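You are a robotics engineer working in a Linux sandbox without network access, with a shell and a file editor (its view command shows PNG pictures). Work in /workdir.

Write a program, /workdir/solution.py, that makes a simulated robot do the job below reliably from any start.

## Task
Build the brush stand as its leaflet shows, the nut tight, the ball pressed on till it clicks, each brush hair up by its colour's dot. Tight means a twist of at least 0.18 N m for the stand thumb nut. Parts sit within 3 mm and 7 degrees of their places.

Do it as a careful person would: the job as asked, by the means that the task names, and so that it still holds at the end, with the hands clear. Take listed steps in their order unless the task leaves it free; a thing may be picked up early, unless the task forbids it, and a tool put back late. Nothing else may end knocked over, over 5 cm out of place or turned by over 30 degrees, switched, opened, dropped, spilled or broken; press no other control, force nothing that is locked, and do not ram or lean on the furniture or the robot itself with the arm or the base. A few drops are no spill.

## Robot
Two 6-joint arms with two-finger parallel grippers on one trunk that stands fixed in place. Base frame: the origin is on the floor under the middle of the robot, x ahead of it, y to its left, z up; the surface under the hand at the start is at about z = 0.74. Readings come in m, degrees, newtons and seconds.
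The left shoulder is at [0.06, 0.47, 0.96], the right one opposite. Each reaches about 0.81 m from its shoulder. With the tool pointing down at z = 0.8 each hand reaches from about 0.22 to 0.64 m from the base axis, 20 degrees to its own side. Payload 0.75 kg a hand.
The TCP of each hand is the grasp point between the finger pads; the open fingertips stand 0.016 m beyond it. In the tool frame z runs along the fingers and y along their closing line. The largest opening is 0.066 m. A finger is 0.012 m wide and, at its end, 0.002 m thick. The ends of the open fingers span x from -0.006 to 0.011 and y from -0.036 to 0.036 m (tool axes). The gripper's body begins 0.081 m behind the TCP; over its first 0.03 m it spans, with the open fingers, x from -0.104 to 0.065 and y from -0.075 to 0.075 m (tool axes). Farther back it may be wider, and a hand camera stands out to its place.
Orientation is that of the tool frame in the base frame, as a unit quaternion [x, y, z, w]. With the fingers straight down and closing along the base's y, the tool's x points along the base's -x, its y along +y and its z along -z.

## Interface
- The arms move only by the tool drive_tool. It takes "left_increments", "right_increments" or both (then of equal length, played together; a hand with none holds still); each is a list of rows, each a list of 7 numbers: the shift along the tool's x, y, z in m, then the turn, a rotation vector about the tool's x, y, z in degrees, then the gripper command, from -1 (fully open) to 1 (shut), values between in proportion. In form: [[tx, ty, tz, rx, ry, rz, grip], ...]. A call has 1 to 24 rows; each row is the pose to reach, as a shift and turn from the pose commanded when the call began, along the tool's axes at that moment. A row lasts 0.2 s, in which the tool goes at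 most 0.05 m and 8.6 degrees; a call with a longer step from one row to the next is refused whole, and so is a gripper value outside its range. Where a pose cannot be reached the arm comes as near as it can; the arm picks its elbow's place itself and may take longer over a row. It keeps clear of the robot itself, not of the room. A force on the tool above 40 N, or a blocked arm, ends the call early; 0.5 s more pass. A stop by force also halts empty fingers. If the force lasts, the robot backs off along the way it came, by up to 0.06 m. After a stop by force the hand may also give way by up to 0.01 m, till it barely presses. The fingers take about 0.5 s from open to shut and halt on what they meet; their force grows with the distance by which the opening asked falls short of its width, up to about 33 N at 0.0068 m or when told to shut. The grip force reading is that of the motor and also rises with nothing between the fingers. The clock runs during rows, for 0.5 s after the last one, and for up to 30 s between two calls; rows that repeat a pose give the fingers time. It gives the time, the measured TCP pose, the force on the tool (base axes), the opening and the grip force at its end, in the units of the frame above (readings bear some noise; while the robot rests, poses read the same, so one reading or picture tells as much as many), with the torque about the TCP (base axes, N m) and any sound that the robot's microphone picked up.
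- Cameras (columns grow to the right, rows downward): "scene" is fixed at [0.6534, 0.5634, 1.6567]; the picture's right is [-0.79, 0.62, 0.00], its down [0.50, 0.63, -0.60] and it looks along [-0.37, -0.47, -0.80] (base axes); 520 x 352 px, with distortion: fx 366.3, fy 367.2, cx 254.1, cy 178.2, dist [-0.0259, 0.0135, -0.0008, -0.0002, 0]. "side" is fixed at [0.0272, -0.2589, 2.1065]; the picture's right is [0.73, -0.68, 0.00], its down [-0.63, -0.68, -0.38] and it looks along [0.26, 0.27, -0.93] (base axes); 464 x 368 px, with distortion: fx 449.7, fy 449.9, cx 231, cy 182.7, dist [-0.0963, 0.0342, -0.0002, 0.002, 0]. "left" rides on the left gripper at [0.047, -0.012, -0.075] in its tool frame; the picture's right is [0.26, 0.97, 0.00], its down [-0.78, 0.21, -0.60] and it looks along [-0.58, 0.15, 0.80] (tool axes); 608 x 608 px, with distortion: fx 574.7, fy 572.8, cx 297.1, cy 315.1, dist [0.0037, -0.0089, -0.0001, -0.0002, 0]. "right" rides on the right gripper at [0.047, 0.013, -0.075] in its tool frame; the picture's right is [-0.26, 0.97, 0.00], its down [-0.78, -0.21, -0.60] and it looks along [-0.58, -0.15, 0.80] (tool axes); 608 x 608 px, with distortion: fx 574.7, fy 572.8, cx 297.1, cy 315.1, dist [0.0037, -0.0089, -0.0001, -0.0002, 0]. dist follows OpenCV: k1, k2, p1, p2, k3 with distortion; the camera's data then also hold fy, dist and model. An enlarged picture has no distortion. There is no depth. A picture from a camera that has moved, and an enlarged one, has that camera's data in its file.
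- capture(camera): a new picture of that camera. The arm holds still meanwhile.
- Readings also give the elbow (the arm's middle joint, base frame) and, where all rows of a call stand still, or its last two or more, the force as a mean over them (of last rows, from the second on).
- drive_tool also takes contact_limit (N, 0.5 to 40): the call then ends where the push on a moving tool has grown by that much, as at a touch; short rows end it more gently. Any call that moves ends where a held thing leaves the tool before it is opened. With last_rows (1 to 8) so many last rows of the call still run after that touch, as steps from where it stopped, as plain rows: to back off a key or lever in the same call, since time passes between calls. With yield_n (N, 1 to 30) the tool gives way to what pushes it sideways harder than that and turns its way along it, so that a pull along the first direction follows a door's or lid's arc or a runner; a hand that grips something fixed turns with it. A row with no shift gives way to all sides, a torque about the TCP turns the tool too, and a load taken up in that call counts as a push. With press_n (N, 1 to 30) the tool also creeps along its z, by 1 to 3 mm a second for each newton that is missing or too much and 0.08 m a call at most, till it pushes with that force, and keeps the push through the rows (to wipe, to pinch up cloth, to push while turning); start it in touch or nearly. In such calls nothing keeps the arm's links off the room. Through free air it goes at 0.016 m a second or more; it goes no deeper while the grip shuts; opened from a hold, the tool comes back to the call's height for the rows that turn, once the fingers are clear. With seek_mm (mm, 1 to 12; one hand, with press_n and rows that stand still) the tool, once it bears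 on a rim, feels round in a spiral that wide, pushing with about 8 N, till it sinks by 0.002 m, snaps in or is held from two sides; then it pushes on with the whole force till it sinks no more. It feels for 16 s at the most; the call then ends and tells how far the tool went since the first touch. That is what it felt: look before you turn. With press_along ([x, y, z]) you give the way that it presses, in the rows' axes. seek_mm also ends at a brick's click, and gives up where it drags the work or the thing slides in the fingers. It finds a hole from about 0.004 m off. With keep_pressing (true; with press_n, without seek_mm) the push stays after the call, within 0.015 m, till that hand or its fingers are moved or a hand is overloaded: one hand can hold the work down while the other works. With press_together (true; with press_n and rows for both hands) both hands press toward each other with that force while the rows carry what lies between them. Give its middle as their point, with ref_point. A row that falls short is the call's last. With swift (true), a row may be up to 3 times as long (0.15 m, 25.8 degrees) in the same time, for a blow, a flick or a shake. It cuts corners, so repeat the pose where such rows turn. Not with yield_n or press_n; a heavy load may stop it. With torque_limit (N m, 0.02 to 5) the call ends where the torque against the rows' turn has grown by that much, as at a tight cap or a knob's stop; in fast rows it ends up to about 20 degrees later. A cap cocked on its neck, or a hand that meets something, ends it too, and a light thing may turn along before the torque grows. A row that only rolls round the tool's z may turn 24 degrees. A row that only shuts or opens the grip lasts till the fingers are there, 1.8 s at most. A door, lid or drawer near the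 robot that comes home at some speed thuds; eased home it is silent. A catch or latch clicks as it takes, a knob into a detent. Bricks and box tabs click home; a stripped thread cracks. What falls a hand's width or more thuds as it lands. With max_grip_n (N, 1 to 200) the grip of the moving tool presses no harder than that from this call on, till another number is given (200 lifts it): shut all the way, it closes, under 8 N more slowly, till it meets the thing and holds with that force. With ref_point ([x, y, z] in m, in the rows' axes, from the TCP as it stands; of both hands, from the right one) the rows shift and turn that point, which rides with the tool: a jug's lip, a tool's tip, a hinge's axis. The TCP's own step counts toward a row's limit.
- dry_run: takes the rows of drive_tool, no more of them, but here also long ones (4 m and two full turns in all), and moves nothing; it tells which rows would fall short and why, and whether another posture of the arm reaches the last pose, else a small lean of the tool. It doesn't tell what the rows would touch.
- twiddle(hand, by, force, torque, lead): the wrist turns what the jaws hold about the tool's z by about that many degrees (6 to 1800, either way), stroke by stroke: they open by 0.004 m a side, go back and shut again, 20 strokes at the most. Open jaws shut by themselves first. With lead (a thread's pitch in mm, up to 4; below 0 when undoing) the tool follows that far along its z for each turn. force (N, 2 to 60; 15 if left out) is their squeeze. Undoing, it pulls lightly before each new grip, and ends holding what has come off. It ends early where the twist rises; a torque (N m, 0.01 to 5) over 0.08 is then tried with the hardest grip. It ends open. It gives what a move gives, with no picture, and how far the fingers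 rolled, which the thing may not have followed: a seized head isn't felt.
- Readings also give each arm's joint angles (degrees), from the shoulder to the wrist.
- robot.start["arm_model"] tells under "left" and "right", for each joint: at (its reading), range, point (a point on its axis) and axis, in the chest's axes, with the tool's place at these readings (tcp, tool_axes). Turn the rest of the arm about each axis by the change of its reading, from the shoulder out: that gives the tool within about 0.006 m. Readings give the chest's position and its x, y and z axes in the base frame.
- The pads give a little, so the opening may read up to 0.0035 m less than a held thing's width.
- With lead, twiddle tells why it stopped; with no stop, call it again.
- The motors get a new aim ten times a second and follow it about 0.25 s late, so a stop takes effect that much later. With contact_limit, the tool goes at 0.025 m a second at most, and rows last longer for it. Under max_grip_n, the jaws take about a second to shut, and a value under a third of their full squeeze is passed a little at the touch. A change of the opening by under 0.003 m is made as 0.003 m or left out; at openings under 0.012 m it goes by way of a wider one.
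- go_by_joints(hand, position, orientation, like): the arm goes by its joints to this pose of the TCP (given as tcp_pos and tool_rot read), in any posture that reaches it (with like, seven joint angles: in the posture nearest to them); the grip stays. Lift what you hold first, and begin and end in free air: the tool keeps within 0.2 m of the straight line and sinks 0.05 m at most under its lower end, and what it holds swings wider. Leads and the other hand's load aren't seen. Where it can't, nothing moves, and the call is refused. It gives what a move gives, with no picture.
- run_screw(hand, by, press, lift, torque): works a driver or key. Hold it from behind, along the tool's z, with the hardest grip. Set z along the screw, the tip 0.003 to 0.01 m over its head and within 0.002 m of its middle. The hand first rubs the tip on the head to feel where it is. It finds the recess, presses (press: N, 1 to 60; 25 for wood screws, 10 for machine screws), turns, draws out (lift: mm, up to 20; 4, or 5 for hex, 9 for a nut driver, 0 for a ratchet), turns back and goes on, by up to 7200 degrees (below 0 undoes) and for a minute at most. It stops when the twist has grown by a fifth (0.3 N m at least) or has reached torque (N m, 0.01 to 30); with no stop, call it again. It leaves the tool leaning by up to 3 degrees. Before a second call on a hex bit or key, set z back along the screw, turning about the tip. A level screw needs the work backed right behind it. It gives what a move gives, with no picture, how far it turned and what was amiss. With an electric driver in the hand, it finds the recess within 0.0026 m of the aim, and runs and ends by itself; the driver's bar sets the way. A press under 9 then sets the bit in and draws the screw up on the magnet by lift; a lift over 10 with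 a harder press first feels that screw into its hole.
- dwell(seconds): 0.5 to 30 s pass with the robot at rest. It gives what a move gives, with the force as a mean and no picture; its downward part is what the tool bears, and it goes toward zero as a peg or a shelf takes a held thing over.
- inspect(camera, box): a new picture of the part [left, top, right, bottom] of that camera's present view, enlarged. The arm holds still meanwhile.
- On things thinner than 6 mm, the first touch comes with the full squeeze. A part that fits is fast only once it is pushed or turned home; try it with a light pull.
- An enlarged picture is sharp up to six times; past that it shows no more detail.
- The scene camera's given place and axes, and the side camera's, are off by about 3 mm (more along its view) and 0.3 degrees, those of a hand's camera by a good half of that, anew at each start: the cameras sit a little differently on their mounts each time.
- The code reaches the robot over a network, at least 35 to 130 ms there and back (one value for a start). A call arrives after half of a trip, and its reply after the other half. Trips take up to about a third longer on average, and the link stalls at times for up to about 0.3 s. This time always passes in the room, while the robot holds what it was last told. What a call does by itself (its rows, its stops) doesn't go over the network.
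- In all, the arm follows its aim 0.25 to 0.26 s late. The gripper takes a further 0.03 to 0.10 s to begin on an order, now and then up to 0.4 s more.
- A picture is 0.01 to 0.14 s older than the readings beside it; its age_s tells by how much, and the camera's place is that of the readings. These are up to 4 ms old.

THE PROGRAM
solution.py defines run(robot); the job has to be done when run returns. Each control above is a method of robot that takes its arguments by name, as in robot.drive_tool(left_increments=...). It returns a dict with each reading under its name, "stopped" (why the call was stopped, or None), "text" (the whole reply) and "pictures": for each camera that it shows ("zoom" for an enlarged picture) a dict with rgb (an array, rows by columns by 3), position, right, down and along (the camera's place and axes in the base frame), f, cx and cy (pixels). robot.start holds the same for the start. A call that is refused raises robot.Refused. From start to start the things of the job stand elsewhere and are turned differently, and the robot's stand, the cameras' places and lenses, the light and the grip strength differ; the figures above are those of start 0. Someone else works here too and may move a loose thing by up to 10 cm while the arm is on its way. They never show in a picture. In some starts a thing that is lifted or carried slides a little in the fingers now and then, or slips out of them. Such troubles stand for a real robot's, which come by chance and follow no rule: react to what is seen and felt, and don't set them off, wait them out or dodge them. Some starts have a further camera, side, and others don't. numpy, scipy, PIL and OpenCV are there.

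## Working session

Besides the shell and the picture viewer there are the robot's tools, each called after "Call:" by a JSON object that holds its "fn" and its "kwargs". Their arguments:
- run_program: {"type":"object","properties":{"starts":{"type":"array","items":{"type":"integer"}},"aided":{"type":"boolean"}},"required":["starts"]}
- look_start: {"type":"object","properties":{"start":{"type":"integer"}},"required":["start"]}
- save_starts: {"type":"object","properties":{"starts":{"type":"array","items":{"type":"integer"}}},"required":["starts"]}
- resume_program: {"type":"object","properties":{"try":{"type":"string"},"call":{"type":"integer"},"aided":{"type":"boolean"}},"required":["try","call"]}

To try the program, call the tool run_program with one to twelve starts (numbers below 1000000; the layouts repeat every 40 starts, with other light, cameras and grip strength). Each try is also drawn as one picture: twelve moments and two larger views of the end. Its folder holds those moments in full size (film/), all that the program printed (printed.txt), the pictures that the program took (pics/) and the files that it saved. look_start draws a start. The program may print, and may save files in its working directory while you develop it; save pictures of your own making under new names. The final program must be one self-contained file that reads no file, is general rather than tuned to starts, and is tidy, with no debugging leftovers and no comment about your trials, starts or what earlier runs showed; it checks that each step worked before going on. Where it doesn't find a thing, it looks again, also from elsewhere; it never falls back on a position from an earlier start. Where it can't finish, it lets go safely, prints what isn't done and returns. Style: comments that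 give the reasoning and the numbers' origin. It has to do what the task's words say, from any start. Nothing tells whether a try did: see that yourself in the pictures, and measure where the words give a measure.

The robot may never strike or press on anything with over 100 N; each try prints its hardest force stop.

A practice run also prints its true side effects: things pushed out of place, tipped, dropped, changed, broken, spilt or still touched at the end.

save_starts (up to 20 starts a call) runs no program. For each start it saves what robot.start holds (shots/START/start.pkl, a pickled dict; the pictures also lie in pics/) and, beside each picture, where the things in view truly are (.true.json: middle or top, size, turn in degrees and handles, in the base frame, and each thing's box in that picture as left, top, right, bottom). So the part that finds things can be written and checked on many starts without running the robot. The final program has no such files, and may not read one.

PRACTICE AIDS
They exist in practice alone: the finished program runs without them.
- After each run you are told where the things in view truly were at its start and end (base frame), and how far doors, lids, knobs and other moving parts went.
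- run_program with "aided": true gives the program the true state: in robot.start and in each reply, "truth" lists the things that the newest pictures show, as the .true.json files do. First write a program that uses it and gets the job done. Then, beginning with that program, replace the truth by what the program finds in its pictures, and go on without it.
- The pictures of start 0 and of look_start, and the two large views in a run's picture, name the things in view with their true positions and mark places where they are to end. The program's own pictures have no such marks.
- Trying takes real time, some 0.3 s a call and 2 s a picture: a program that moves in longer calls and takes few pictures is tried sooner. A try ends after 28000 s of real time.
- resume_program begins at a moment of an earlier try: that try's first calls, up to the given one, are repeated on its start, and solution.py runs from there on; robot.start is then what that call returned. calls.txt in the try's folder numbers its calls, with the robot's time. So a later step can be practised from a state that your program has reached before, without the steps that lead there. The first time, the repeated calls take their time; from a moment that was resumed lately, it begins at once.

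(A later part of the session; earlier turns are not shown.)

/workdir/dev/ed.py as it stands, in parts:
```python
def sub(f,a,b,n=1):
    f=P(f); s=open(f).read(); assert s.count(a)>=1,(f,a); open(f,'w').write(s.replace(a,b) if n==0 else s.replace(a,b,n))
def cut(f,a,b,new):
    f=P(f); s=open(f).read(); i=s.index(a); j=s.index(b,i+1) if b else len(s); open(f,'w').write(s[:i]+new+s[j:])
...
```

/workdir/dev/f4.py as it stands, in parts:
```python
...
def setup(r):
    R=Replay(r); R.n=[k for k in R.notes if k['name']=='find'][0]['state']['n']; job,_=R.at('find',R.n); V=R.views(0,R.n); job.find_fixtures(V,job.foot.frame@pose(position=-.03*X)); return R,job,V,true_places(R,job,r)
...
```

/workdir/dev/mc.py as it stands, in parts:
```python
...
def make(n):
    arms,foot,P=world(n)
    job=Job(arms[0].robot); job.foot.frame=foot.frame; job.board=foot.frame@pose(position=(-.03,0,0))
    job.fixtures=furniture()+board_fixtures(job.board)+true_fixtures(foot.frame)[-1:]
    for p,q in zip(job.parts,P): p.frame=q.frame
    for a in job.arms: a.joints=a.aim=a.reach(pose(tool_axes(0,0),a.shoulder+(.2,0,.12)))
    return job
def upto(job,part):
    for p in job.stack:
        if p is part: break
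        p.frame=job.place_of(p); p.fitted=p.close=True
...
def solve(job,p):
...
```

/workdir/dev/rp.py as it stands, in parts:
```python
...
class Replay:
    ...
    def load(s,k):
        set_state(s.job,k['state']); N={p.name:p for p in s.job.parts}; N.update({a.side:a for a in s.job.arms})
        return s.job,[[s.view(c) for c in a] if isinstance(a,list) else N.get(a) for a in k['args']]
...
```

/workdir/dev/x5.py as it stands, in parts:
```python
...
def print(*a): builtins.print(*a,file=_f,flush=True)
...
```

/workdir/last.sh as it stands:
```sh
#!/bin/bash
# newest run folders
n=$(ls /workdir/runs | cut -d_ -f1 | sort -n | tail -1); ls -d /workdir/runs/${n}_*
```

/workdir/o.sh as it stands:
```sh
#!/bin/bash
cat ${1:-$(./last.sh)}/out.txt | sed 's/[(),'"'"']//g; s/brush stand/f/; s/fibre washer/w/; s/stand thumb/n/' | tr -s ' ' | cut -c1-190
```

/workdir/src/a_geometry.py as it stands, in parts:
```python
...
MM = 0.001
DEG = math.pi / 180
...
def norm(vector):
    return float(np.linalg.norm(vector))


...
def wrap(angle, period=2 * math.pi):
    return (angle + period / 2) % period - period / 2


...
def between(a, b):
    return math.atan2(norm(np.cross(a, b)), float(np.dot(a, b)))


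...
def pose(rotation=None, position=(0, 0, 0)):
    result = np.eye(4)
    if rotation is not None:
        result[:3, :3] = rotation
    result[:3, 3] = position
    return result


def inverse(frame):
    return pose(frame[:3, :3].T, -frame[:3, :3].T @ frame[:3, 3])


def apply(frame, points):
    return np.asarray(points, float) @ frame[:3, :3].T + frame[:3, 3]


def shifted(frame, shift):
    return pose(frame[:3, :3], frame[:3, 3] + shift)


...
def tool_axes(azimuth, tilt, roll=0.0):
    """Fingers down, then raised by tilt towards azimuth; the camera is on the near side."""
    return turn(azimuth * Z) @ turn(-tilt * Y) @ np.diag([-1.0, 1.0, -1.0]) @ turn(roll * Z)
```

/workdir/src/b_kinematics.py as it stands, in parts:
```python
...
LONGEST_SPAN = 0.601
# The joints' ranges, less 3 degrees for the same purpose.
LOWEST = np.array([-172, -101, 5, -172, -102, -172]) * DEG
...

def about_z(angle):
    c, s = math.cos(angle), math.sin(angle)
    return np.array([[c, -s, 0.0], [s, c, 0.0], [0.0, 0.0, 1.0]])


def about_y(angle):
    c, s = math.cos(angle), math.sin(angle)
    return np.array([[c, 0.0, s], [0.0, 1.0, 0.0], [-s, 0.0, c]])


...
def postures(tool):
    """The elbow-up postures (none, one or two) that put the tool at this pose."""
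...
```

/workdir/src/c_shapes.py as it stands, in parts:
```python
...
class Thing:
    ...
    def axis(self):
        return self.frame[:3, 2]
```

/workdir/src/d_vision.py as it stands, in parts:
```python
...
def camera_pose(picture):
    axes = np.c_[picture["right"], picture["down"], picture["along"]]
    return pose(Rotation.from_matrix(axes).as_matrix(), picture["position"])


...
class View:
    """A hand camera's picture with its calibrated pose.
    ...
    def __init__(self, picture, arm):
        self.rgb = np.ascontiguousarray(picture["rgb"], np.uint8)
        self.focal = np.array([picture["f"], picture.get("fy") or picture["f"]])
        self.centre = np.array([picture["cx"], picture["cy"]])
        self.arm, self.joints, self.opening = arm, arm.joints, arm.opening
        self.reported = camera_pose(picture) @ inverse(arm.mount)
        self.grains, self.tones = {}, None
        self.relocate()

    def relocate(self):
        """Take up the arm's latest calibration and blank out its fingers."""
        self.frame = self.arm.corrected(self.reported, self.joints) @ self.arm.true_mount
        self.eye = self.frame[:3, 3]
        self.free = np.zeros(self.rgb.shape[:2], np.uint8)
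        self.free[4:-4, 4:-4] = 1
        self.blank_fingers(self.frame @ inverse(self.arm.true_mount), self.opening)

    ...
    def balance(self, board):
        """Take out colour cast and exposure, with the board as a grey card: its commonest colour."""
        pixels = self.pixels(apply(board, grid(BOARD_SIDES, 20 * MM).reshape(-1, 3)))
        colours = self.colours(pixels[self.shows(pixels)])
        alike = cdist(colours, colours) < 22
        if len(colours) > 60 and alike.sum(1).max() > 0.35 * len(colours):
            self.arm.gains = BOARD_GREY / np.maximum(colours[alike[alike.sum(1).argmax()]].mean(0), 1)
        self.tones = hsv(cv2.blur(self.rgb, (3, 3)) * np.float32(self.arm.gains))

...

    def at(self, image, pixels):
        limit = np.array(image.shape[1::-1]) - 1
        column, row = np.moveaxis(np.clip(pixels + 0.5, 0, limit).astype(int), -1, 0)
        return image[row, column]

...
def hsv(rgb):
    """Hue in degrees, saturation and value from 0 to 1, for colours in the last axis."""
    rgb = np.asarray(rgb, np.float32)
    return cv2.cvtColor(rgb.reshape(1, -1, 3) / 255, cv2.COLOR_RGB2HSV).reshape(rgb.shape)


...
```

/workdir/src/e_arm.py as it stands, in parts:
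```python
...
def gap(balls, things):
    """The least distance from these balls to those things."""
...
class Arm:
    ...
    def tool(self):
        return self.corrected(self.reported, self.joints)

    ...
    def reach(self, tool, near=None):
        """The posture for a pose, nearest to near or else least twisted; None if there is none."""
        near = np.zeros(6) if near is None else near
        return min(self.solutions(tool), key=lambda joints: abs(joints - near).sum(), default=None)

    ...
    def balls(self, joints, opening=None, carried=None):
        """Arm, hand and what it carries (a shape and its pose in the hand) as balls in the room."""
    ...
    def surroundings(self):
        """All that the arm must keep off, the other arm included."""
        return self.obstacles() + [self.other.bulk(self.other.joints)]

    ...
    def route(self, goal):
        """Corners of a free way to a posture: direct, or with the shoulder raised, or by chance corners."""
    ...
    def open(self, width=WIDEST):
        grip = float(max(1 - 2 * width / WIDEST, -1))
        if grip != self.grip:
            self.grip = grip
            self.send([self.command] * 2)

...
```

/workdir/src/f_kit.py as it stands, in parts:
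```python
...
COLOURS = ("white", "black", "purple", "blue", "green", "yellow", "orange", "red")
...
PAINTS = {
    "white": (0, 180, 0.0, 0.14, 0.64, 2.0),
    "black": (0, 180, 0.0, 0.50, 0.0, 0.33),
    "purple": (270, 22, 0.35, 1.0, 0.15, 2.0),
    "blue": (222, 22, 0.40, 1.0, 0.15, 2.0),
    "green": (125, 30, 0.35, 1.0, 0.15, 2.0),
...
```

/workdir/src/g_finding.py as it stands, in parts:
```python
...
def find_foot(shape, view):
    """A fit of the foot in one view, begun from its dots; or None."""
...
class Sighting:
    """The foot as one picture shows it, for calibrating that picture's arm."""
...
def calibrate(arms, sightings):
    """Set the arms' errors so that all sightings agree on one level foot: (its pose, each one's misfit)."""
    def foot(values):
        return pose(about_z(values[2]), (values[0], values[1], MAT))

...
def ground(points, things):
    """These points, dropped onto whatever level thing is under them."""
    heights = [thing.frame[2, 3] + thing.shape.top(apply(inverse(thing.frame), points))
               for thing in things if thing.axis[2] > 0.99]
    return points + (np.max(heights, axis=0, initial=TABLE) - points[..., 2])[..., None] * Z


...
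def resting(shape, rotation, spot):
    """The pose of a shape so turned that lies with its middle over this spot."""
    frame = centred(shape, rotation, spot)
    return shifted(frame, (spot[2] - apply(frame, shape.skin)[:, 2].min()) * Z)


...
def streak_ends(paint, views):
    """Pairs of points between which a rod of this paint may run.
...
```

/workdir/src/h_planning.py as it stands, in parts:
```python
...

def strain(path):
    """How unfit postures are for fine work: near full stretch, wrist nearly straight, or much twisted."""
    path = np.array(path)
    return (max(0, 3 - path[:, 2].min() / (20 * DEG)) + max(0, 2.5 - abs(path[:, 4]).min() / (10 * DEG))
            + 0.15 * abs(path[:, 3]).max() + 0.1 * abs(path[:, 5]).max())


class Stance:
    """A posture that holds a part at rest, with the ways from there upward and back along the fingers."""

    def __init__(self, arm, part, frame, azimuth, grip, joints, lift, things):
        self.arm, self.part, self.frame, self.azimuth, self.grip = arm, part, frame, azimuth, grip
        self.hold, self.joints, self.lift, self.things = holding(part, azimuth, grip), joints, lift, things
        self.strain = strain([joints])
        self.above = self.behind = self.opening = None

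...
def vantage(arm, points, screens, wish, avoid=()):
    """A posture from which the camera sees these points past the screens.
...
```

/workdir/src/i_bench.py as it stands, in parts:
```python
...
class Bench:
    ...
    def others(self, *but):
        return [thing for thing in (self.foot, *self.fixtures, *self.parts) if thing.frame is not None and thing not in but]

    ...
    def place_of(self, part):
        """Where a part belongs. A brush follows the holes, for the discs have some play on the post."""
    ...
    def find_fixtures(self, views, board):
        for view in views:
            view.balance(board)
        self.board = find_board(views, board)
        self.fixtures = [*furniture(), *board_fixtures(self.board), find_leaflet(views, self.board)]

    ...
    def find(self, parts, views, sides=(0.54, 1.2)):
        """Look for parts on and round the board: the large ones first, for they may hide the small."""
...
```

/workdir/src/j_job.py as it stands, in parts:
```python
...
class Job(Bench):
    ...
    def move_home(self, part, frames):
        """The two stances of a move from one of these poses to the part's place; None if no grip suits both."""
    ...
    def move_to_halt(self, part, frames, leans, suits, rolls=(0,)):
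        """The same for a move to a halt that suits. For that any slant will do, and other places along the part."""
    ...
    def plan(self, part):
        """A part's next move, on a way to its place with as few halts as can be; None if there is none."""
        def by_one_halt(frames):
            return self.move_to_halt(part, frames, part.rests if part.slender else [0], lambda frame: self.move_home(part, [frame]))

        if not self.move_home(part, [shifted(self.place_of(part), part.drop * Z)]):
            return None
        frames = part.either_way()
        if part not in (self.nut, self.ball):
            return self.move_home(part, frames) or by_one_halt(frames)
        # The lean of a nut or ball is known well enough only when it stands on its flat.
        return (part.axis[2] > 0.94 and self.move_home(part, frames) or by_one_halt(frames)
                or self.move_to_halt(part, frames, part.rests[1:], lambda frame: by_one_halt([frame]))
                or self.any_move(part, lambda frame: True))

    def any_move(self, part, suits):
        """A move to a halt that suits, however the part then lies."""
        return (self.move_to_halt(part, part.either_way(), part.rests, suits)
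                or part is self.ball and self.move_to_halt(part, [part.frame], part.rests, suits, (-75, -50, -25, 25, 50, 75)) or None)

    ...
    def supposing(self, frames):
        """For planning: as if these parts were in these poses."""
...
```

```bash
cd /workdir && tail -c +29001 src/j_job.py; cat src/z_run.py; cat dev/full.py dev/t_dbg.py dev/rp.py dev/ed.py
```

```text
def run(robot):
    job = Job(robot)
    job.build()
    print("Not done: " + "; ".join(job.undone()) + "." if job.undone() else "The brush stand is built.")
def main(robot):
    job=Job(robot); job.build(); say('UNDONE',job.undone()); print(len(job.undone()),'undone')
_N=[0]
def show(v,shape,fr,text='',others=()):
    im=v.rgb.copy()
    for c in cv2.findContours(v.free,1,1)[0]: cv2.polylines(im,[c],True,(0,160,255),1)
    if shape is not None and fr is not None:
        P,px,n=v.outline(shape,fr,others)
        if len(px):
            o,c=edge_offsets(v,px,n,2)
            for u,oo,cc in zip(px,o,c): cv2.circle(im,(int(u[0]*16),int(u[1]*16)),28,(0,255,0) if cc>0 and abs(oo)<1 else (255,0,255),-1,cv2.LINE_AA,4)
    text='%d %s'%(v.call,text)
    cv2.putText(im,text,(8,30),0,1,(0,0,0),5);cv2.putText(im,text,(8,30),0,1,(255,255,0),2)
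    cv2.imwrite('dbg_%04d_%s.jpg'%(v.call,text.split()[1]),cv2.resize(im,(608,608))[...,::-1],[1,80])
def state(job):
    return dict(n=Log.n,foot=job.foot.frame,job={k:getattr(job,k) for k in('board','tight','clicked','foot_doubtful')},fix=[(t.name,t.shape.half*2,t.frame,t.close,t.paint) for t in job.fixtures],
        parts=[dict(frame=p.frame,fitted=p.fitted,close=p.close,doubtful=p.doubtful) for p in job.parts],
        arms=[dict({k:getattr(a,k) for k in('errors','mount','mount_doubt','gains','grip','in_hand','command','aim','trend','command_known','heard_snap','joints','reported','opening')},load=a.load and job.parts.index(a.load)) for a in job.arms])
def set_state(job,st):
    job.foot.frame=st['foot']; job.fixtures=[Thing(n,Block(s),f,c,p) for n,s,f,c,p in st['fix']]; job.__dict__.update(st['job'])
    for p,s in zip(job.parts,st['parts']): p.__dict__.update(s)
    for a,s in zip(job.arms,st['arms']):
        a.__dict__.update(s); a.set_errors(a.errors); a.load=None if s['load'] is None else job.parts[s['load']]
def restore(robot,run,n):
    """the job as it was on entering the first traced method at call n of that run"""
    log=pickle.load(open('/workdir/runs/%s/log.pkl'%run,'rb'))
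    robot.start=dict(robot.start,**{k:log[0][2][k] for k in('chest position','arm_model')}); 
    robot.start['pictures']={c:dict(p,rgb=np.zeros((608,608,3),np.uint8)) for c,p in log[0][2]['pictures'].items()}
    robot.log[0]=('start',{},robot.strip(robot.start))
    job=Job(robot); set_state(job,[l[1]['state'] for l in log if l[0]=='note' and l[1].get('state',{}).get('n')==n][0]); return job
_F=[]; _fit=Fit.__init__
def _f(s,shape,guess,views,doubt,others=(),**k): _fit(s,shape,guess,views,doubt,others,**k); s.args=(shape,views,others); _F.append(s)
Fit.__init__=_f
_view=View.__init__
def _v(s,p,a): _view(s,p,a); s.call=Log.n
View.__init__=_v
_T={}
def vs_truth(job,p,frame):
    for l in job.robot.log[-12:]:
        for t in l[2].get('truth') or (): _T[t['name']]=t
    t=[t for k,t in _T.items() if p.name.replace(' brush','-handled') in k]; f=_T.get('brush stand foot')
    if frame is None: return 'None'
    own='lean %.0f'%(between(frame[:3,2],Z)/DEG)+(' yaw %.1f'%(wrap(heading(frame[:,0]),90*DEG)/DEG) if p.keyed else '')
    if not t or not f: return own+' at %s'%((apply(frame,p.shape.middle)-job.foot.frame[:3,3])*1e3).round().astype(int).tolist()
    o=(job.foot.frame[:3,3]-f['centre'])*(1,1,0)
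    return 'err %s %s/T%s'%(((apply(frame,p.shape.middle)-o-t[0]['centre'])*1e3).round(1).tolist(),own,t[0]['tilt'])+(',%.0f'%wrap(t[0]['yaw'],90) if p.keyed else '')
def trace(cls,name,after=None,note=True):
    old=getattr(cls,name)
    def new(s,*a,**k):
        if note: s.robot.note(name=name,args=[getattr(x,'name',None) or getattr(getattr(x,'part',None),'name',None) or getattr(x,'side',None) or ([v.call for v in x] if isinstance(x,list) and isinstance(x[0],View) else None) for x in a],state=state(s))
        _F.clear(); t=time.process_time(); n=Log.n; before=[x.in_hand for x in getattr(s,'arms',())]
        try: r=old(s,*a,**k)
        except (Trouble,ValueError,cv2.error) as e:
            if not isinstance(e,Trouble) and not hasattr(e,'told'):
                import traceback; say('EXCEPTION',traceback.format_exc()[-600:])
            if not hasattr(e,'told'):
                e.told=1; say('TROUBLE in',name,':',e,[round(f.support,2) for f in _F[-3:]])
                if _F and name in('measure','watch','stand_shift'):
                    f=max(_F,key=lambda f:f.hits); [show(v,f.args[0],f.frame,'BAD '+name,f.args[2]) for v in f.args[1]]
            raise
        if after: after(s,r,*a,**k,cpu=time.process_time()-t,n=Log.n-n,before=before)
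        return r
    setattr(cls,name,new)
def _the(frame): return [f for f in _F if np.allclose(f.frame[:3,:3],frame[:3,:3],atol=1e-9)][-1]
def _m(s,r,part,views,*a,**k):
    f=_the(part.frame); say('  measure %.2f/%d'%(f.support,f.count),vs_truth(s,part,f.frame),'h %.1f'%((f.frame-s.place_of(part))[2,3]*1e3)); [show(v,part.shape,f.frame,'measure %.2f'%f.support,f.args[2]) for v in views[-1-(views[0].arm is not views[-1].arm):]]
def _w(s,r,arm,views,before,**k):
    f=_the(arm.load.frame); d=difference(arm.in_hand,before[s.arms.index(arm)])
    say('  watch %.2f/%d'%(f.support,f.count),'SLID' if f is not _F[0] else '',(d[:3]*1e3).round(1),(d[3:]/DEG).round(1),vs_truth(s,arm.load,f.frame)); [show(v,arm.load.shape,f.frame,'watch %.2f'%f.support,f.args[2]) for v in views]
def _s(s,r,view,**k): f=_F[-1]; say('  stand %.2f/%d'%(f.support,f.count),(r*1e3).round(1))
def _c(s,r,part,cpu,n,**k):
    if n: f=_F[-1] if not r else _the(part.frame); say(' confirm',part.name,r,'%.2f'%f.support,vs_truth(s,part,f.frame),'cpu %.0f'%cpu); [show(v,part.shape,f.frame,'confirm',f.args[2]) for v in f.args[1]]
def _p(s,r,part,cpu,**k):
    if r is None: return say('NO PLAN',part.name,'cpu %.0f'%cpu)
    a,b=r; say('PLAN',part.name,a.arm.side,'slant',a.grip.slant,'shallow'*a.grip.shallow,'floor %.0f'%(a.grip.floor*1e3)*(a.grip.floor!=part.floor),'strain %.1f %.1f crowd %.1f %.1f'%(a.strain,b.strain,a.crowding,b.crowding),'' if norm((b.frame-s.place_of(part))[:2,3])<.005 else 'HALT %s lean %.0f'%(b.frame[:2,3].round(3),between(b.frame[:3,2],Z)/DEG),'cpu %.0f'%cpu)
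def _find(s,r,parts,views,*a,cpu,**k): say('FIND cpu %.0f'%cpu,'missing',[p.name for p in parts if p.frame is None],[(p.name,vs_truth(s,p,p.frame)) for p in parts if len(parts)==1])
trace(Job,'measure',_m); trace(Job,'watch',_w); trace(Job,'stand_shift',_s); trace(Job,'confirm',_c); trace(Job,'plan',_p); trace(Job,'find',_find)
trace(Job,'pick',lambda s,r,st,**k: say('  picked %.1f'%(st.arm.opening*1e3),[l[2][st.arm.side+'_finger_force'] for l in s.robot.log[-1:]]))
trace(Job,'lower',lambda s,r,arm,h,n,**k: say('  lower',r,n,'calls','%.1f'%(((arm.tool@arm.in_hand)[2,3]-h)*1e3),(difference(arm.tool@arm.in_hand,s.place_of(arm.load))[:2]*1e3).round(1)))
trace(Job,'stroke',lambda s,r,*a,**k: say('  stroke %.2f'%r),False)
trace(Arm,'home_in',lambda s,r,g,t,n,**k: say('  home_in',n//2,(difference(g,s.tool@s.in_hand)[:3]*1e3).round(1)),False)
trace(Arm,'wiggle',lambda s,r,*a,**k: say('  wiggle'),False)
trace(Arm,'travel',None,False)
trace(Job,'locate_stand',lambda s,r,**k: say(' locate_stand %.2f'%_F[-1].support,s.foot.frame[:2,3]*1e3))
trace(Job,'survey',lambda s,r,**k: say('survey',s.foot.frame[:2,3]*1e3))
trace(Job,'locate_stand',lambda s,r,**k: say('holes',[vs_truth(s,p,p.frame) for p in(s.sockets,s.guide)],'%.1f'%(heading(s.foot.frame[:,0])/DEG)))
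for _n in('fit','tighten','true_up','press_ball','recover','take_stock','review'): trace(Job,_n,lambda s,r,*a,_n=_n,**k: say('DONE',_n,*[p.name for p in a[:1]]))
for _n in('place','approach','locate','hover','let_go','post_watcher','stance_at','put_down'): trace(Job,_n)
"""offline replay: R=Replay('033_start54'); job,args=R.at('find',170); R.view(call)"""
from all import *
import off
exec('def state'+open('/workdir/dev/t_dbg.py').read().split('def state')[1].split('def restore')[0],off.__dict__); set_state=off.set_state
class Replay:
    def __init__(s,run):
        S,s.log=shots('/workdir/runs/'+run); s.S={x['call']:x for x in S}; s.job=Job(Fake(s.log))
        s.notes=[l[1] for l in s.log if l[0]=='note' and 'state' in l[1]]
    def view(s,c):
        x=s.S[c]; A=s.job.arms[x['cam']=='right']; keep=dict(A.__dict__); A.read(x['read']); v=View(dict(x['pic'],rgb=rgb(x)),A); A.__dict__.update(keep); v.call=c; v.truth=x['truth']; return v
    def load(s,k):
        set_state(s.job,k['state']); N={p.name:p for p in s.job.parts}; N.update({a.side:a for a in s.job.arms})
        return s.job,[[s.view(c) for c in a] if isinstance(a,list) else N.get(a) for a in k['args']]
    def at(s,name,n): return s.load([k for k in s.notes if k['name']==name and k['state']['n']<=n][-1])
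    def views(s,a,b): return [s.view(c) for c in s.S if a<=c<=b]
def sub(f,a,b,n=1):
    f=P(f); s=open(f).read(); assert s.count(a)>=1,(f,a); open(f,'w').write(s.replace(a,b) if n==0 else s.replace(a,b,n))
def cut(f,a,b,new):
    f=P(f); s=open(f).read(); i=s.index(a); j=s.index(b,i+1) if b else len(s); open(f,'w').write(s[:i]+new+s[j:])
def P(f):
    import glob
    return glob.glob('/workdir/src/%s_*.py'%f)[0] if len(f)==1 else '/workdir/'+f
```

```bash
cd /workdir && cat dev/all.py dev/mc.py dev/np1.py dev/f4.py dev/t_log.py; ls runs/041_start80 runs/041_start80/* | head -30; cat runs/041_start80/printed.txt | tail; tail -3 runs/041_start80/calls.txt; free -m
```

```text
import off,glob
off.load(*sorted(f[9:] for f in glob.glob('/workdir/src/[c-y]_*.py')))
from off import *
def calibrated(d):
    V,arms,log=views_of(d); e,foot=pickle.load(open(d+'/cal.pkl','rb'))
    for k in arms: arms[k].set_errors(e[k]); arms[k].mount_doubt=2*MM
    for v in V: v.relocate()
    return V,arms,log,foot
"""planning without a robot: job=make(n)"""
from p1 import *
def make(n):
    arms,foot,P=world(n)
    job=Job(arms[0].robot); job.foot.frame=foot.frame; job.board=foot.frame@pose(position=(-.03,0,0))
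    job.fixtures=furniture()+board_fixtures(job.board)+true_fixtures(foot.frame)[-1:]
    for p,q in zip(job.parts,P): p.frame=q.frame
    for a in job.arms: a.joints=a.aim=a.reach(pose(tool_axes(0,0),a.shoulder+(.2,0,.12)))
    return job
def upto(job,part):
    for p in job.stack:
        if p is part: break
        p.frame=job.place_of(p); p.fitted=p.close=True
def scatter(job,p,rng,lean,box):
    p.frame=None; O=job.others()
    while 1:
        spot=ground(job.foot.frame[:3,3]+rng.uniform(*box),O); fr=resting(p.shape,about_z(rng.uniform(0,6.28))@about_y(lean),spot)
        if spot[2]<MAT+.001 and gap(np.pad(apply(fr,p.shape.skin),((0,0),(0,1))),O)>-.0003: p.frame=fr; return
def solve(job,p):
    out=[]
    def do(a,b):
        q=a.part; q.frame=b.frame; out.append('%s%s%d%s%s>%.0f'%('' if q is p else q.name[:3]+':',a.arm.side[0],a.grip.slant,'s'*a.grip.shallow,'@%.0f'%(a.grip.floor*1e3)*(a.grip.floor!=q.floor),between(q.axis,Z)/DEG))
    for k in range(6):
        if m:=job.plan(p): do(*m)
        else:
            try: m,B=job.blockers(p)
            except Trouble: return out+['FAIL']
            n=len(out); out.append('[%s]'%','.join(b.name[:3] for b in B))
            for b in B:
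                if mm:=job.any_move(b,lambda f: not any(s.needs(b,f) for s in m)): b.fitted=False; do(*mm)
            if len(out)==n+1: return out+['FAIL']
        if job.in_place(p): p.fitted=True; return out
    return out+['LOOP']
if __name__=='__main__':
    name,N=sys.argv[1],int(sys.argv[2]); rng=np.random.default_rng(1); ok=0
    for i in range(N):
        n=rng.integers(40); job=make(n); p=rng.choice([p for p in job.parts if name in p.name]); upto(job,p)
        lean=float(sys.argv[3])*DEG if len(sys.argv)>3 else rng.choice(p.rests)
        if p.slender:
            for b in sorted(job.brushes,key=lambda b:-norm(job.place_of(b)[:3,3]-job.arms[1].shoulder)):
                if b is p: break
                b.frame=job.place_of(b); b.fitted=True
        scatter(job,p,rng,lean,((-.2,-.42,0),(.12,.1,0)) if p.slender else ((-.22,-.15,0),(.16,.35,0)))
        at=((p.middle-job.foot.frame[:3,3])*1e3).round().astype(int)[:2]; az=heading(p.axis)/DEG; t=time.time(); r=solve(job,p); good=r[-1] not in('FAIL','LOOP'); ok+=good
        if not good or len(r)>1: print(n,p.name[:6],at,'lean %.0f az %.0f'%(lean/DEG,az),*r,'%.0fs'%(time.time()-t),flush=True)
    print(name,ok,'of',N)
from rp import *
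def why(st):
    arm,tool=st.arm,st.frame@st.hold; m=-.0008 if st.grip.shallow else .001
    w=lambda j,o,T: min(T,key=lambda t:gap(arm.balls(j,o),[t])-.001*(not t.close)).name
    if gap(arm.balls(st.joints,st.part.width),st.things)<m: return 'at:'+w(st.joints,st.part.width,st.things)
    up,back=(arm.straight(st.joints,g,.015) for g in(shifted(tool,st.lift*Z),behind(tool,BACK_OFF)))
    if not(up and back): return 'noup' if not up else 'noback'
    if st.crowding<9e9: return 'OK'
    T=st.things+[Thing('itself',st.part.shape,st.frame,True)]
    j=min([st.joints,*up,*back],key=lambda j:gap(arm.balls(j,st.part.width+.007),T)); return 'way:'+w(j,st.part.width+.007,T)
if __name__=='__main__':
  for a in sys.argv[1:]:
    r,n=a.split(':'); R=Replay(r); job,(p,*_)=R.at('plan',int(n)); print(a,p.name,(apply(inverse(job.board),p.middle)*1e3).round(),p.axis.round(2))
    G=[Grip(s,p.floor,sh) for s in p.slants for sh in(False,True)]
    print(' seat',collections.Counter(why(s) for s in stances(job.arms,p,[shifted(job.place_of(p),p.drop*Z)],G)))
    print(' here',collections.Counter(why(s) for s in stances(job.arms,p,p.either_way(),[Grip(s,p.floor,True) for s in range(-170,180,10)])))
"""ranked candidates of the small parts in the surveys"""
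from rp import *
import re,resource
def true_places(R,job,r):
    T={}
    for nm,k,x in R.log:
        if x.get('call',99)<=65:
            for t in x.get('truth') or (): T.setdefault(t['name'],np.array(t['centre']))
    o=(job.foot.frame[:3,3]-T['brush stand foot'])*(1,1,0); P={p.name:[c+o for n,c in T.items() if p.name.replace(' brush','-handled') in n] for p in job.parts}; P={n:c[0] for n,c in P.items() if c}
    txt=open('/workdir/runs/%s/out.txt'%r).read()
    if m:=re.search(r'confirm ball True.* at (\[.*\])',txt): P['ball']=job.foot.frame[:3,3]+np.array(eval(m[1]))*MM
    return P
def setup(r):
    R=Replay(r); R.n=[k for k in R.notes if k['name']=='find'][0]['state']['n']; job,_=R.at('find',R.n); V=R.views(0,R.n); job.find_fixtures(V,job.foot.frame@pose(position=-.03*X)); return R,job,V,true_places(R,job,r)
if __name__=='__main__':
  for r in sys.argv[1:]:
    R,job,V,P=setup(r); after=[k for k in R.notes if k['state']['parts'][0]['frame'] is not None][0]['state']['parts']
    for p,s in zip(job.parts,after): p.frame=s['frame'] if p.keyed or p.slender else None
    O=job.others(); cells=ground(apply(job.board,.03*X)+grid((.54,1.2),CELL),O); out=[]
    for p in job.stack:
        if not p.keyed:
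            C=sorted([(likeness(p,f,V,O),apply(f,p.shape.middle)) for f in find_compact(p,V,cells,O)],key=first,reverse=True)
            t=P.get(p.name,0*Z); good=[s for s,c in C if norm(c-t)<.012]; bad=[(s,c) for s,c in C if norm(c-t)>=.012]
            g=max(good,default=0); b=max(bad,key=first,default=(0,0*Z))
            out.append('%s %.2f/%.2f'%(p.name[:2],g,b[0])+(' !!%s'%((b[1]-job.foot.frame[:3,3])*1e3).round().astype(int) if g<b[0]+.1 or g<.45 else ''))
    print(r,*out,flush=True)
import time, pickle
_OUT=[]
def say(*a):
    s=' '.join(np.array2string(np.asarray(x),precision=2,suppress_small=True,max_line_width=200) if isinstance(x,np.ndarray) else ('%.4g'%x if isinstance(x,float) else str(x)) for x in a)
    _OUT.append('[%d] '%Log.n+s)
class Log:
    n=0
    def __init__(s, robot):
        s.r=robot; s.log=[]; s.start=robot.start; s.Refused=robot.Refused
        s.log.append(('start',{},s.strip(robot.start)))
    def strip(s,r):
        r=dict(r); r['pictures']={c:{k:v for k,v in p.items() if k!='rgb'} for c,p in r.get('pictures',{}).items()}; r['call']=Log.n
        return r
    def __getattr__(s,n):
        def f(**k):
            Log.n+=1
            t=time.time()
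            try: r=getattr(s.r,n)(**k)
            except s.Refused as e: Log.n-=1; say('REFUSED',n,e,np.array(k.get('like',0)).round()); raise
            rr=s.strip(r); rr['real']=time.time()-t; s.log.append((n,k,rr))
            if r.get('stopped'): say('STOPPED',n,r['stopped'])
            return r
        return f
    def note(s,**k): s.log.append(('note',k,{}))
    def save(s):
        pickle.dump(s.log,open('log.pkl','wb')); open('out.txt','w').write('\n'.join(_OUT)+'\n')
def truth(robot,name):
    return [t for t in robot.start['truth'] if name in t['name']][0]
def run(robot):
    robot=Log(robot)
    try: main(robot)
    finally: robot.save()
runs/041_start80/calls.txt
runs/041_start80/film.png
runs/041_start80/printed.txt
runs/041_start80/solution.py

runs/041_start80:
calls.txt
film
film.png
pics
printed.txt
solution.py

runs/041_start80/film:
00_0s.png
01_6s.png
02_23s.png
03_29s.png
04_42s.png
05_49s.png
06_62s.png
07_68s.png
08_80s.png
09_85s.png
10_100s.png
11_100s.png

runs/041_start80/pics:
000_left.json
000_left.png
63 96.7 s drive_tool
64 96.8 s capture
65 99.6 s drive_tool
               total        used        free      shared  buff/cache   available
Mem:            3984         357        3620          13         239        3626
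Swap:              0           0           0
```

```bash
cd /workdir && dmesg 2>/dev/null | tail -5; cat /sys/fs/cgroup/memory.events /sys/fs/cgroup/memory.peak 2>/dev/null; cat > dev/mem1.py <<'E'
from f4 import *
for r in sys.argv[1:]:
    R,job,V,P=setup(r)
    m=lambda: resource.getrusage(0).ru_maxrss//1024
    a=m(); print(r,len(V),'views',a,'MB',[len(streak_ends(c,V)) for c in COLOURS],end=' ')
    t=time.time(); job.find(job.parts,V); print(m(),'MB','%.0fs'%(time.time()-t))
E
for s in 81 84; do ./py dev/mem1.py 041_start$s & done; wait; cat dev/off.py | head -50
```

```text
041_start81 29 views 352 MB [7848, 19288, 356, 36, 96, 110, 56, 164] 433 MB 22s
041_start84 29 views 364 MB [8190, 26236, 320, 36, 188, 236, 36, 132] 441 MB 23s
"""offline helpers: load(*src files) into this namespace; shots(run)"""
import sys,pickle,glob,os,json,time
def load(*names):
    for n in names: exec(compile(open('/workdir/'+n).read(),n,'exec'),globals())
load('src/a_geometry.py','src/b_kinematics.py')
np.set_printoptions(precision=4,suppress=True,linewidth=190)
def shots(d):
    log=pickle.load(open(d+'/log.pkl','rb'))
    files=sorted((f for f in glob.glob(d+'/pics/*.png') if not os.path.basename(f).startswith('000_')),key=lambda f:int(os.path.basename(f).split('_')[0]))
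    out=[];last=log[0][2];i=0;notes={}
    for n,k,r in log:
        if n=='note': notes=dict(notes,**k)
        elif n in('capture','inspect'):
            pic=dict(list(r['pictures'].values())[0]); pic['file']=files[i] if i<len(files) else None; i+=1
            out.append(dict(pic=pic,cam=k['camera'],read=last,truth=r.get('truth'),notes=notes,zoom=n=='inspect',call=r.get('call')))
        elif 'time_s' in r: last=r
    return out,log
def rgb(s): return cv2.imread(s['pic']['file'])[...,::-1].copy()
def sheet(ims,cols,out='/tmp/m1.png',size=None):
    if size: ims=[cv2.resize(i,(size,size*i.shape[0]//i.shape[1]),interpolation=cv2.INTER_AREA) for i in ims]
    ims=list(ims)+[0*ims[0]]*(-len(ims)%cols)
    cv2.imwrite(out,np.vstack([np.hstack(ims[i:i+cols]) for i in range(0,len(ims),cols)])[...,::-1])
class Fake:
    Refused=KeyError
    def __init__(s,log): s.start=log[0][2]
    def note(s,**k): pass
def say(*a): print(*a)
def views_of(d):
    S,log=shots(d); arms={k:Arm(Fake(log),k,lambda:[]) for k in('left','right')}; V=[]
    for s in S:
        if s['cam'] not in arms or not s['pic']['file']: continue
        A=arms[s['cam']]; A.read(s['read']); v=View(dict(s['pic'],rgb=rgb(s)),A); v.shot=s; V.append(v)
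    return V,arms,log
def draw(v,items,text='',others=()):
    im=v.rgb.copy()
    for c in cv2.findContours(v.free,1,1)[0]: cv2.polylines(im,[c],True,(0,160,255),1)
    for shape,fr in items:
        P,px,n=v.outline(shape,fr,others)
        if len(px)==0: continue
        o,c=edge_offsets(v,px,n,2)
        for u,oo,cc in zip(px,o,c): cv2.circle(im,(int(u[0]*16),int(u[1]*16)),20,(0,255,0) if cc>0 and abs(oo)<1 else (255,0,255),-1,cv2.LINE_AA,4)
    cv2.putText(im,text,(8,26),0,.8,(0,0,0),4);cv2.putText(im,text,(8,26),0,.8,(255,255,0),2)
    return im
```

```bash
cd /workdir && ls runs/041_start80/pics | tail -4; cat runs/041_start80/pics/005_*.json | head -c 600; cat > dev/mem2.py <<'E'
from rp import *
import resource,faulthandler
faulthandler.dump_traceback_later(200,exit=True)
R=Replay('041_start81'); job=R.job; d='/workdir/runs/041_start80/pics/'
def pic(f):
    p=json.load(open(f[:-3]+'json')); p['rgb']=cv2.imread(f)[...,::-1].copy(); return p
V=[];S=[]
for f in sorted(glob.glob(d+'*.png')):
    if '/000_' in f: continue
    A=job.arms['right' in f]; p=pic(f); T=camera_pose(p)@inverse(A.mount)
    A.joints=min(postures(shifted(T,-A.shoulder)) or [A.joints],key=lambda j:abs(j).sum()); v=View(p,A); V.append(v)
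    if fit:=find_foot(job.foot.shape,v): S.append(Sighting(v,fit))
job.foot.frame,mis=calibrate(job.arms,S); print(mis.round())
for v in V: v.arm.mount_doubt=1.5*MM; v.relocate()
job.find_fixtures(V,job.foot.frame@pose(position=-.03*X)); print([len(streak_ends(c,V)) for c in COLOURS],flush=True)
t=time.time(); job.find(job.parts,V); print(resource.getrusage(0).ru_maxrss//1024,time.time()-t,[p.name for p in job.parts if p.frame is None])
E
./py dev/mem2.py 2>&1 | tail -20
```

```text
076_right.json
076_right.png
078_right.json
078_right.png
[1. 1. 1. 1. 1. 1. 1. 1. 1. 1. 2. 2. 0. 1. 0. 1. 1. 2. 1. 0. 1. 1. 2.]
[10462, 16234, 352, 24, 196, 74, 36, 104]
429 21.614174127578735 ['ball']cat: 'runs/041_start80/pics/005_*.json': No such file or directory
```

```bash
cd /workdir && cat > /tmp/e1.py <<'E'
from ed import *
cut('b',"# The joints' ranges, less 3","def about_z",'''# The joints' ranges, less the degree by which commands lead. The shoulder sags into its last degree by itself.
LOWEST = np.array([-174, -101, 5, -174, -104, -174]) * DEG
HIGHEST = np.array([174, 70, 175, 174, 125, 174]) * DEG


''')
cut('h','def strain','class Stance','''def strain(path):
    """How unfit postures are for fine work: near full stretch or a joint's stop, wrist nearly straight or much twisted."""
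    path = np.array(path)
    spare, pitch = np.minimum(path - LOWEST, HIGHEST - path).min(), abs(path[:, 4]).min()
    return (max(0, 3 - path[:, 2].min() / (20 * DEG)) + max(0, 6 - 1.5 * spare / DEG) + max(0, 2.5 - pitch / (10 * DEG))
            + max(0, 10 - pitch / DEG) + 0.15 * abs(path[:, 3]).max() + 0.1 * abs(path[:, 5]).max())


''')
sub('j','''        if part not in (self.nut, self.ball):
            return self.move_home(part, frames) or by_one_halt(frames)
        # The lean of a nut or ball is known well enough only when it stands on its flat.
        return (part.axis[2] > 0.94 and self.move_home(part, frames) or by_one_halt(frames)
                or self.move_to_halt(part, frames, part.rests[1:], lambda frame: by_one_halt([frame]))
                or self.any_move(part, lambda frame: True))
''','''        # The lean of a nut or ball is known well enough only when it stands on its flat.
        direct = part not in (self.nut, self.ball) or part.axis[2] > 0.94
        move = direct and self.move_home(part, frames) or by_one_halt(frames)
        if move or part.slender:
            return move
        return (self.move_to_halt(part, frames, part.rests[1:], lambda frame: by_one_halt([frame]))
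                or self.any_move(part, lambda frame: True))
''')
# paints as bits
sub('d','''        self.grains, self.tones = {}, None''','''        self.grains, self.paints = {}, None''')
cut('d','''        self.tones = hsv(cv2.blur''','''    def at(self''','''        hue, saturation, value = cv2.split(hsv(cv2.blur(self.rgb, (3, 3)) * np.float32(self.arm.gains)))
        self.paints = sum(np.uint16(1 << bit) * ((abs(wrap(hue - middle, 360)) <= spread) & (palest <= saturation)
                                                 & (saturation <= fullest) & (darkest <= value) & (value <= brightest))
                          for bit, (middle, spread, palest, fullest, darkest, brightest) in enumerate(PAINTS.values()))

    def painted(self, paint, pixels=None):
        """Whether the balanced picture shows this paint, at these pixels or at all of them."""
        return (self.paints if pixels is None else self.at(self.paints, pixels)) & (1 << list(PAINTS).index(paint)) > 0

''')
E
./py /tmp/e1.py; ./py dev/mem2.py; cat dev/p1.py | head -40; cat dev/ex1.py dev/ex2.py
```

```text
[1. 1. 1. 1. 1. 1. 1. 1. 1. 1. 2. 2. 0. 1. 0. 1. 1. 2. 1. 0. 1. 1. 2.]
[10462, 16234, 352, 24, 196, 74, 36, 104]
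318 20.578047275543213 ['ball']
from all import *
import off; off.load('dev/t_truth.py'); from off import *
def world(n):
    st=pickle.load(open(f'/workdir/shots/{n}/start.pkl','rb')); T={}
    for f in glob.glob(f'/workdir/shots/{n}/pics/*.true.json'):
        j=json.load(open(f)); j=j if isinstance(j,list) else j.get('things',j)
        for t in j: T[t['name']]=t
    t=T['brush stand foot']; foot=Thing('foot',foot_shape(),pose(about_z((t['yaw']+90)*DEG),(*t['centre'][:2],MAT)),True)
    P=stack_parts()+brush_parts()
    for p in P:
        t=[t for k,t in T.items() if p.name.replace(' brush','-handled') in k]
        if t: p.frame=true_frame(p,t[0],0)
    board=foot.frame@pose(position=(-.03,0,0))
    for c,h in zip('yellow white red purple blue orange black green'.split(),rack_holes(board)): P[8+COLOURS.index(c)].frame=pose(position=h)
    fx=furniture()+board_fixtures(board)+true_fixtures(foot.frame)[-1:]
    class R: start=st; Refused=KeyError
    arms=[Arm(R,s,lambda:[foot,*fx,*[p for p in P if p.frame is not None]]) for s in('left','right')]
    arms[0].other,arms[1].other=arms[::-1]
    return arms,foot,P
if __name__=='__main__':
  for n in sys.argv[1:]:
    arms,foot,P=world(n); out=[]; t0=time.time()
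    for p in P[:8]: p.frame=foot.frame@p.seat
    todo=sorted(P[8:],key=lambda b:-norm((foot.frame@b.seat)[:3,3]-arms[1].shoulder))
    while todo:
        for b in todo:
            r=best_move(stances(arms,b,[b.frame],b.slants),stances(arms,b,[shifted(foot.frame@b.seat,b.drop*Z)],b.slants))
            if r: break
        else: out.append('STUCK '+' '.join(b.name[:3] for b in todo)); break
        todo.remove(b); b.frame=foot.frame@b.seat; out.append('%s:%s%d/%.0f/%.0f'%(b.name[:3],r[0].arm.side[0],r[0].slant,max(s.strain for s in r),max(s.crowding for s in r)))
    print(n,'%.2f'%norm((foot.frame[:3,3]-arms[1].shoulder)[:2]),'%.0fs'%(time.time()-t0),*out,flush=True)
"""replay all confirm calls of some runs through examine"""
from rp import *
import off
def truth_of(R,c,p):
    T={}
    for l in R.log:
        if l[0]!='note' and l[2].get('call',0)<=c:
            for t in l[2].get('truth') or (): T[t['name']]=t
    t=[t for k,t in T.items() if p.name.replace(' brush','-handled') in k]
    return (t[0] if t else None),T.get('brush stand foot')
F=[]; _fit=Fit.__init__
def _f(s,*a,**k): _fit(s,*a,**k); F.append(s)
Fit.__init__=_f
ims=[]
for arg in sys.argv[1:]:
    run,_,only=arg.partition(':'); R=Replay(run)
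    for k in R.notes:
        if k['name']!='confirm' or (only and only not in k['args'][0]): continue
        job,(p,)=R.load(k); n=k['state']['n']
        if p.frame is None: continue
        cs=[c for c in R.S if c>n][:3]; V=[R.view(c) for c in cs]
        for v in V: v.balance(job.board)
        O=job.others(p); t0=time.time(); F.clear(); fr=examine(p,p.frame,V,O); dt=time.time()-t0
        f=[f for f in F if np.allclose(f.frame[:3,:3],fr[:3,:3])][-1]
        t,ft=truth_of(R,cs[-1],p); o=(job.foot.frame[:3,3]-ft['centre'])*(1,1,0) if ft else 0
        print(run,cs[-1],'%-12s'%p.name,'sup %.2f/%d slip %.1f like %.2f lean %.0f az %.0f'%(f.support,f.count,f.slip*1e3,likeness(p,fr,V,O),between(fr[:3,2],Z)/DEG,heading(fr[:,2 if fr[2,2]<.99 else 0])/DEG),'snap %.1f'%((fr-f.frame)[2,3]*1e3),t and ('T',t['tilt'],t['yaw'],((apply(fr,p.shape.middle)-o-t['centre'])*1e3).round(1)),'%.0fs'%dt,'odd %.2f'%max(x.support for x in F[-3:]))
        if only: ims+=[draw(v,[(p.shape,Fit(p.shape,match(p.shape,fr,v,.002,O)[1],[v],[.001]*3+[1e-4]*3,O).frame)],str(v.call),O) for v in V]
if ims: sheet(ims[:18],6 if len(ims)>9 else 3,size=320 if len(ims)>9 else 400)
"""replay measure and watch calls; errors against truth"""
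exec(open('/workdir/dev/ex1.py').read().split('ims=[]')[0])
IM=[]
for arg in sys.argv[2:]:
    run,_,only=arg.partition(':'); R=Replay(run)
    for k in R.notes:
        if k['name']!=sys.argv[1]: continue
        job,a=R.load(k); n=k['state']['n']; F.clear()
        p=a[0] if k['name']=='measure' else a[0].load
        if only not in p.name: continue
        try: getattr(job,k['name'])(*a[:2],*([.006] if k['name']=='measure' else []))
        except Trouble as e: print(n,e); continue
        fr=p.frame; f=[f for f in F if f.frame is fr][-1]
        t,ft=truth_of(R,n,p); o=(job.foot.frame[:3,3]-ft['centre'])*(1,1,0) if ft else 0
        print(n,'%-12s'%p.name,len(a[1]),'%.2f/%d lean %.1f'%(f.support,f.count,between(fr[:3,2],Z)/DEG),t and (t['tilt'],((apply(fr,p.shape.middle)-o-t['centre'])*1e3).round(1).tolist()))
        IM.append(draw(a[1][-1],[(p.shape,fr)],str(n),job.others(p)))
sheet(IM[-12:],4,size=450)
```

```bash
cd /workdir && cat > dev/mc2.py <<'E'
"""each layout's own parts (and the ball at the sleeves' places)"""
from mc import *
def forward(job,p):
    def handy(frame):
        with job.supposing({o: job.place_of(o) for o in job.stack[:job.stack.index(p)]} | {p: frame}): return job.plan(p)
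    if p in job.stack[3:] and not handy(p.frame) and (m:=job.any_move(p,handy)): p.frame=m[1].frame; return ['fwd']
    return []
if __name__=='__main__':
  rng=np.random.default_rng(0)
  for n in eval(sys.argv[1]):
    for i in eval(sys.argv[2]):
        job=make(n); p=job.stack[i]
        if i==7:
            q=max(job.stack[1],job.stack[3],key=lambda q:0 if q.frame is None else min(norm(q.middle-a.shoulder) for a in job.arms)); at=np.array({5:(.683,-.082,0),6:(.639,.065,0)}.get(n,q.middle)); q.frame=None
            p.frame=resting(p.shape,about_z(rng.uniform(0,6.28))@about_y(rng.choice(p.rests)),ground(at,job.others()))
        if p.frame is None: continue
        at=p.middle.round(3); l=between(p.axis,Z)/DEG; t=time.time(); r=forward(job,p); upto(job,p); r+=solve(job,p)
        if len(r)>1+(i==7) or 'FAIL' in r: print(n,p.name[:6],at,'lean %.0f'%l,*r,'%.0fs'%(time.time()-t),flush=True)
E
(./py dev/mc2.py 'range(40)' '[1,3,7]' > /tmp/mc2.txt 2>&1 &) ; ./o.sh runs/041_start83 | grep -A12 -B6 -m1 'no free'; cat > /tmp/r83.py <<'E'
from rp import *
R=Replay('041_start83')
for k in R.notes:
    if 290<=k['state']['n']<=300: print(k['state']['n'],k['name'],k['args'])
job,_=R.at('recover',297); A=job.arms[0]
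for a in job.arms: print((a.joints/DEG).round(),a.tool[:3,3],a.opening)
T=A.surroundings(); print(sorted([(round(gap(A.balls(A.joints),[t]),3),t.name) for t in T])[:3])
g=A.reach(pose(tool_axes(0,0),A.shoulder+(.2,0,.12))); print((g/DEG).round(),sorted([(round(gap(A.balls(g),[t]),3),t.name) for t in T])[:3])
try: print(np.round(np.array(A.route(g))/DEG))
except Trouble as e: print(e)
E
./py /tmp/r83.py
```

```text
[285] home_in 6 [ 0.2 0.6 -0.3]
[286] watch 0.56/189 SLID [ 0.1 -0.2 0.1] [-0. -0. -0.] err [-0.3 0.2 0.2] lean 0 yaw 0.4/T01
[286] stand 0.00/0 [0. 0. 0.]
[293] lower True 7 calls -0.0 [ 0.2 -0.7]
[296] measure 0.67/270 err [0.4 -0.4 -0.1] lean 0 yaw 1.0/T00 h -0.1
[296] DONE fit guide disc
[297] TROUBLE in travel : no free way for the left arm []
[299] DONE recover
[299] TROUBLE in travel : no free way for the left arm []
[301] DONE recover
[327] FIND cpu 7 missing [ball] []
[327] DONE take_stock
[327] TROUBLE in travel : no free way for the left arm []
[329] DONE recover
[329] TROUBLE in travel : no free way for the left arm []
[331] DONE recover
[331] TROUBLE in travel : no free way for the left arm []
[333] DONE recover
[333] TROUBLE in travel : no free way for the left arm []
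293 let_go ['left', None]
296 measure ['guide disc', [296], None]
296 fit ['washer']
296 locate ['washer']
296 confirm ['washer']
297 recover []
299 fit ['washer']
299 locate ['washer']
299 confirm ['washer']
299 recover []
[-50.  34.  71.   5.  49. -14.] [0.4486 0.0249 0.9164] 0.0655
[ -0. -30. 115.   0.  96.  -1.] [ 0.26   -0.4689  1.0791] 0.066
[(np.float64(0.032), 'foot'), (np.float64(0.039), 'guide disc'), (np.float64(0.057), 'deck')]
[  0. -30. 114.  -2.  94.   1.] [(np.float64(0.057), 'deck'), (np.float64(0.215), 'table'), (np.float64(0.762), 'right arm')]
[[  0. -30. 114.  -2.  94.   1.]]
```

```bash
cd /workdir && cat > /tmp/r83.py <<'E'
from rp import *
R=Replay('041_start83')
job,_=R.at('recover',297); A=job.arms[0]; p=job.stack[5]; print(p.middle,job.foot.middle)
T=A.surroundings()
g=vantage(A,apply(p.frame,np.outer((.5,1.5),p.shape.middle)),job.others(p),lambda d:2*abs(d[2]+.55))
near=lambda j: sorted([(float(round(gap(A.balls(j),[t]),3)),t.name) for t in T])[:2]
print((g/DEG).round(),A.forward(g)[:3,3],near(g))
for l in ((0,-7,0,0,0,0),(0,-14,8,0,0,0),(0,-22,4,0,0,0),(0,-38,18,0,0,0)): print([near(g+np.array(l)*DEG*f)[0] for f in(.25,.5,1)])
t=time.time()
try: print(np.round(np.array(A.route(g))/DEG))
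except Trouble as e: print(e)
print(time.time()-t)
E
./py /tmp/r83.py; cat /tmp/mc2.txt
```

```text
[0.3247 0.057  0.7615] [0.4648 0.0127 0.825 ]
[-58.  17. 125.   2.   7.  -4.] [0.2894 0.1033 0.8204] [(0.021, 'deck'), (0.05, 'board')]
[(0.025, 'deck'), (0.031, 'deck'), (0.05, 'deck')]
[(0.021, 'deck'), (0.027, 'deck'), (0.04, 'deck')]
[(0.036, 'deck'), (0.057, 'deck'), (0.057, 'deck')]
[(0.037, 'deck'), (0.057, 'deck'), (0.057, 'deck')]
no free way for the left arm
17.102044343948364
0 ball [0.62  0.163 0.751] lean 104 l80>49 l20>0 l18>0 14s
```

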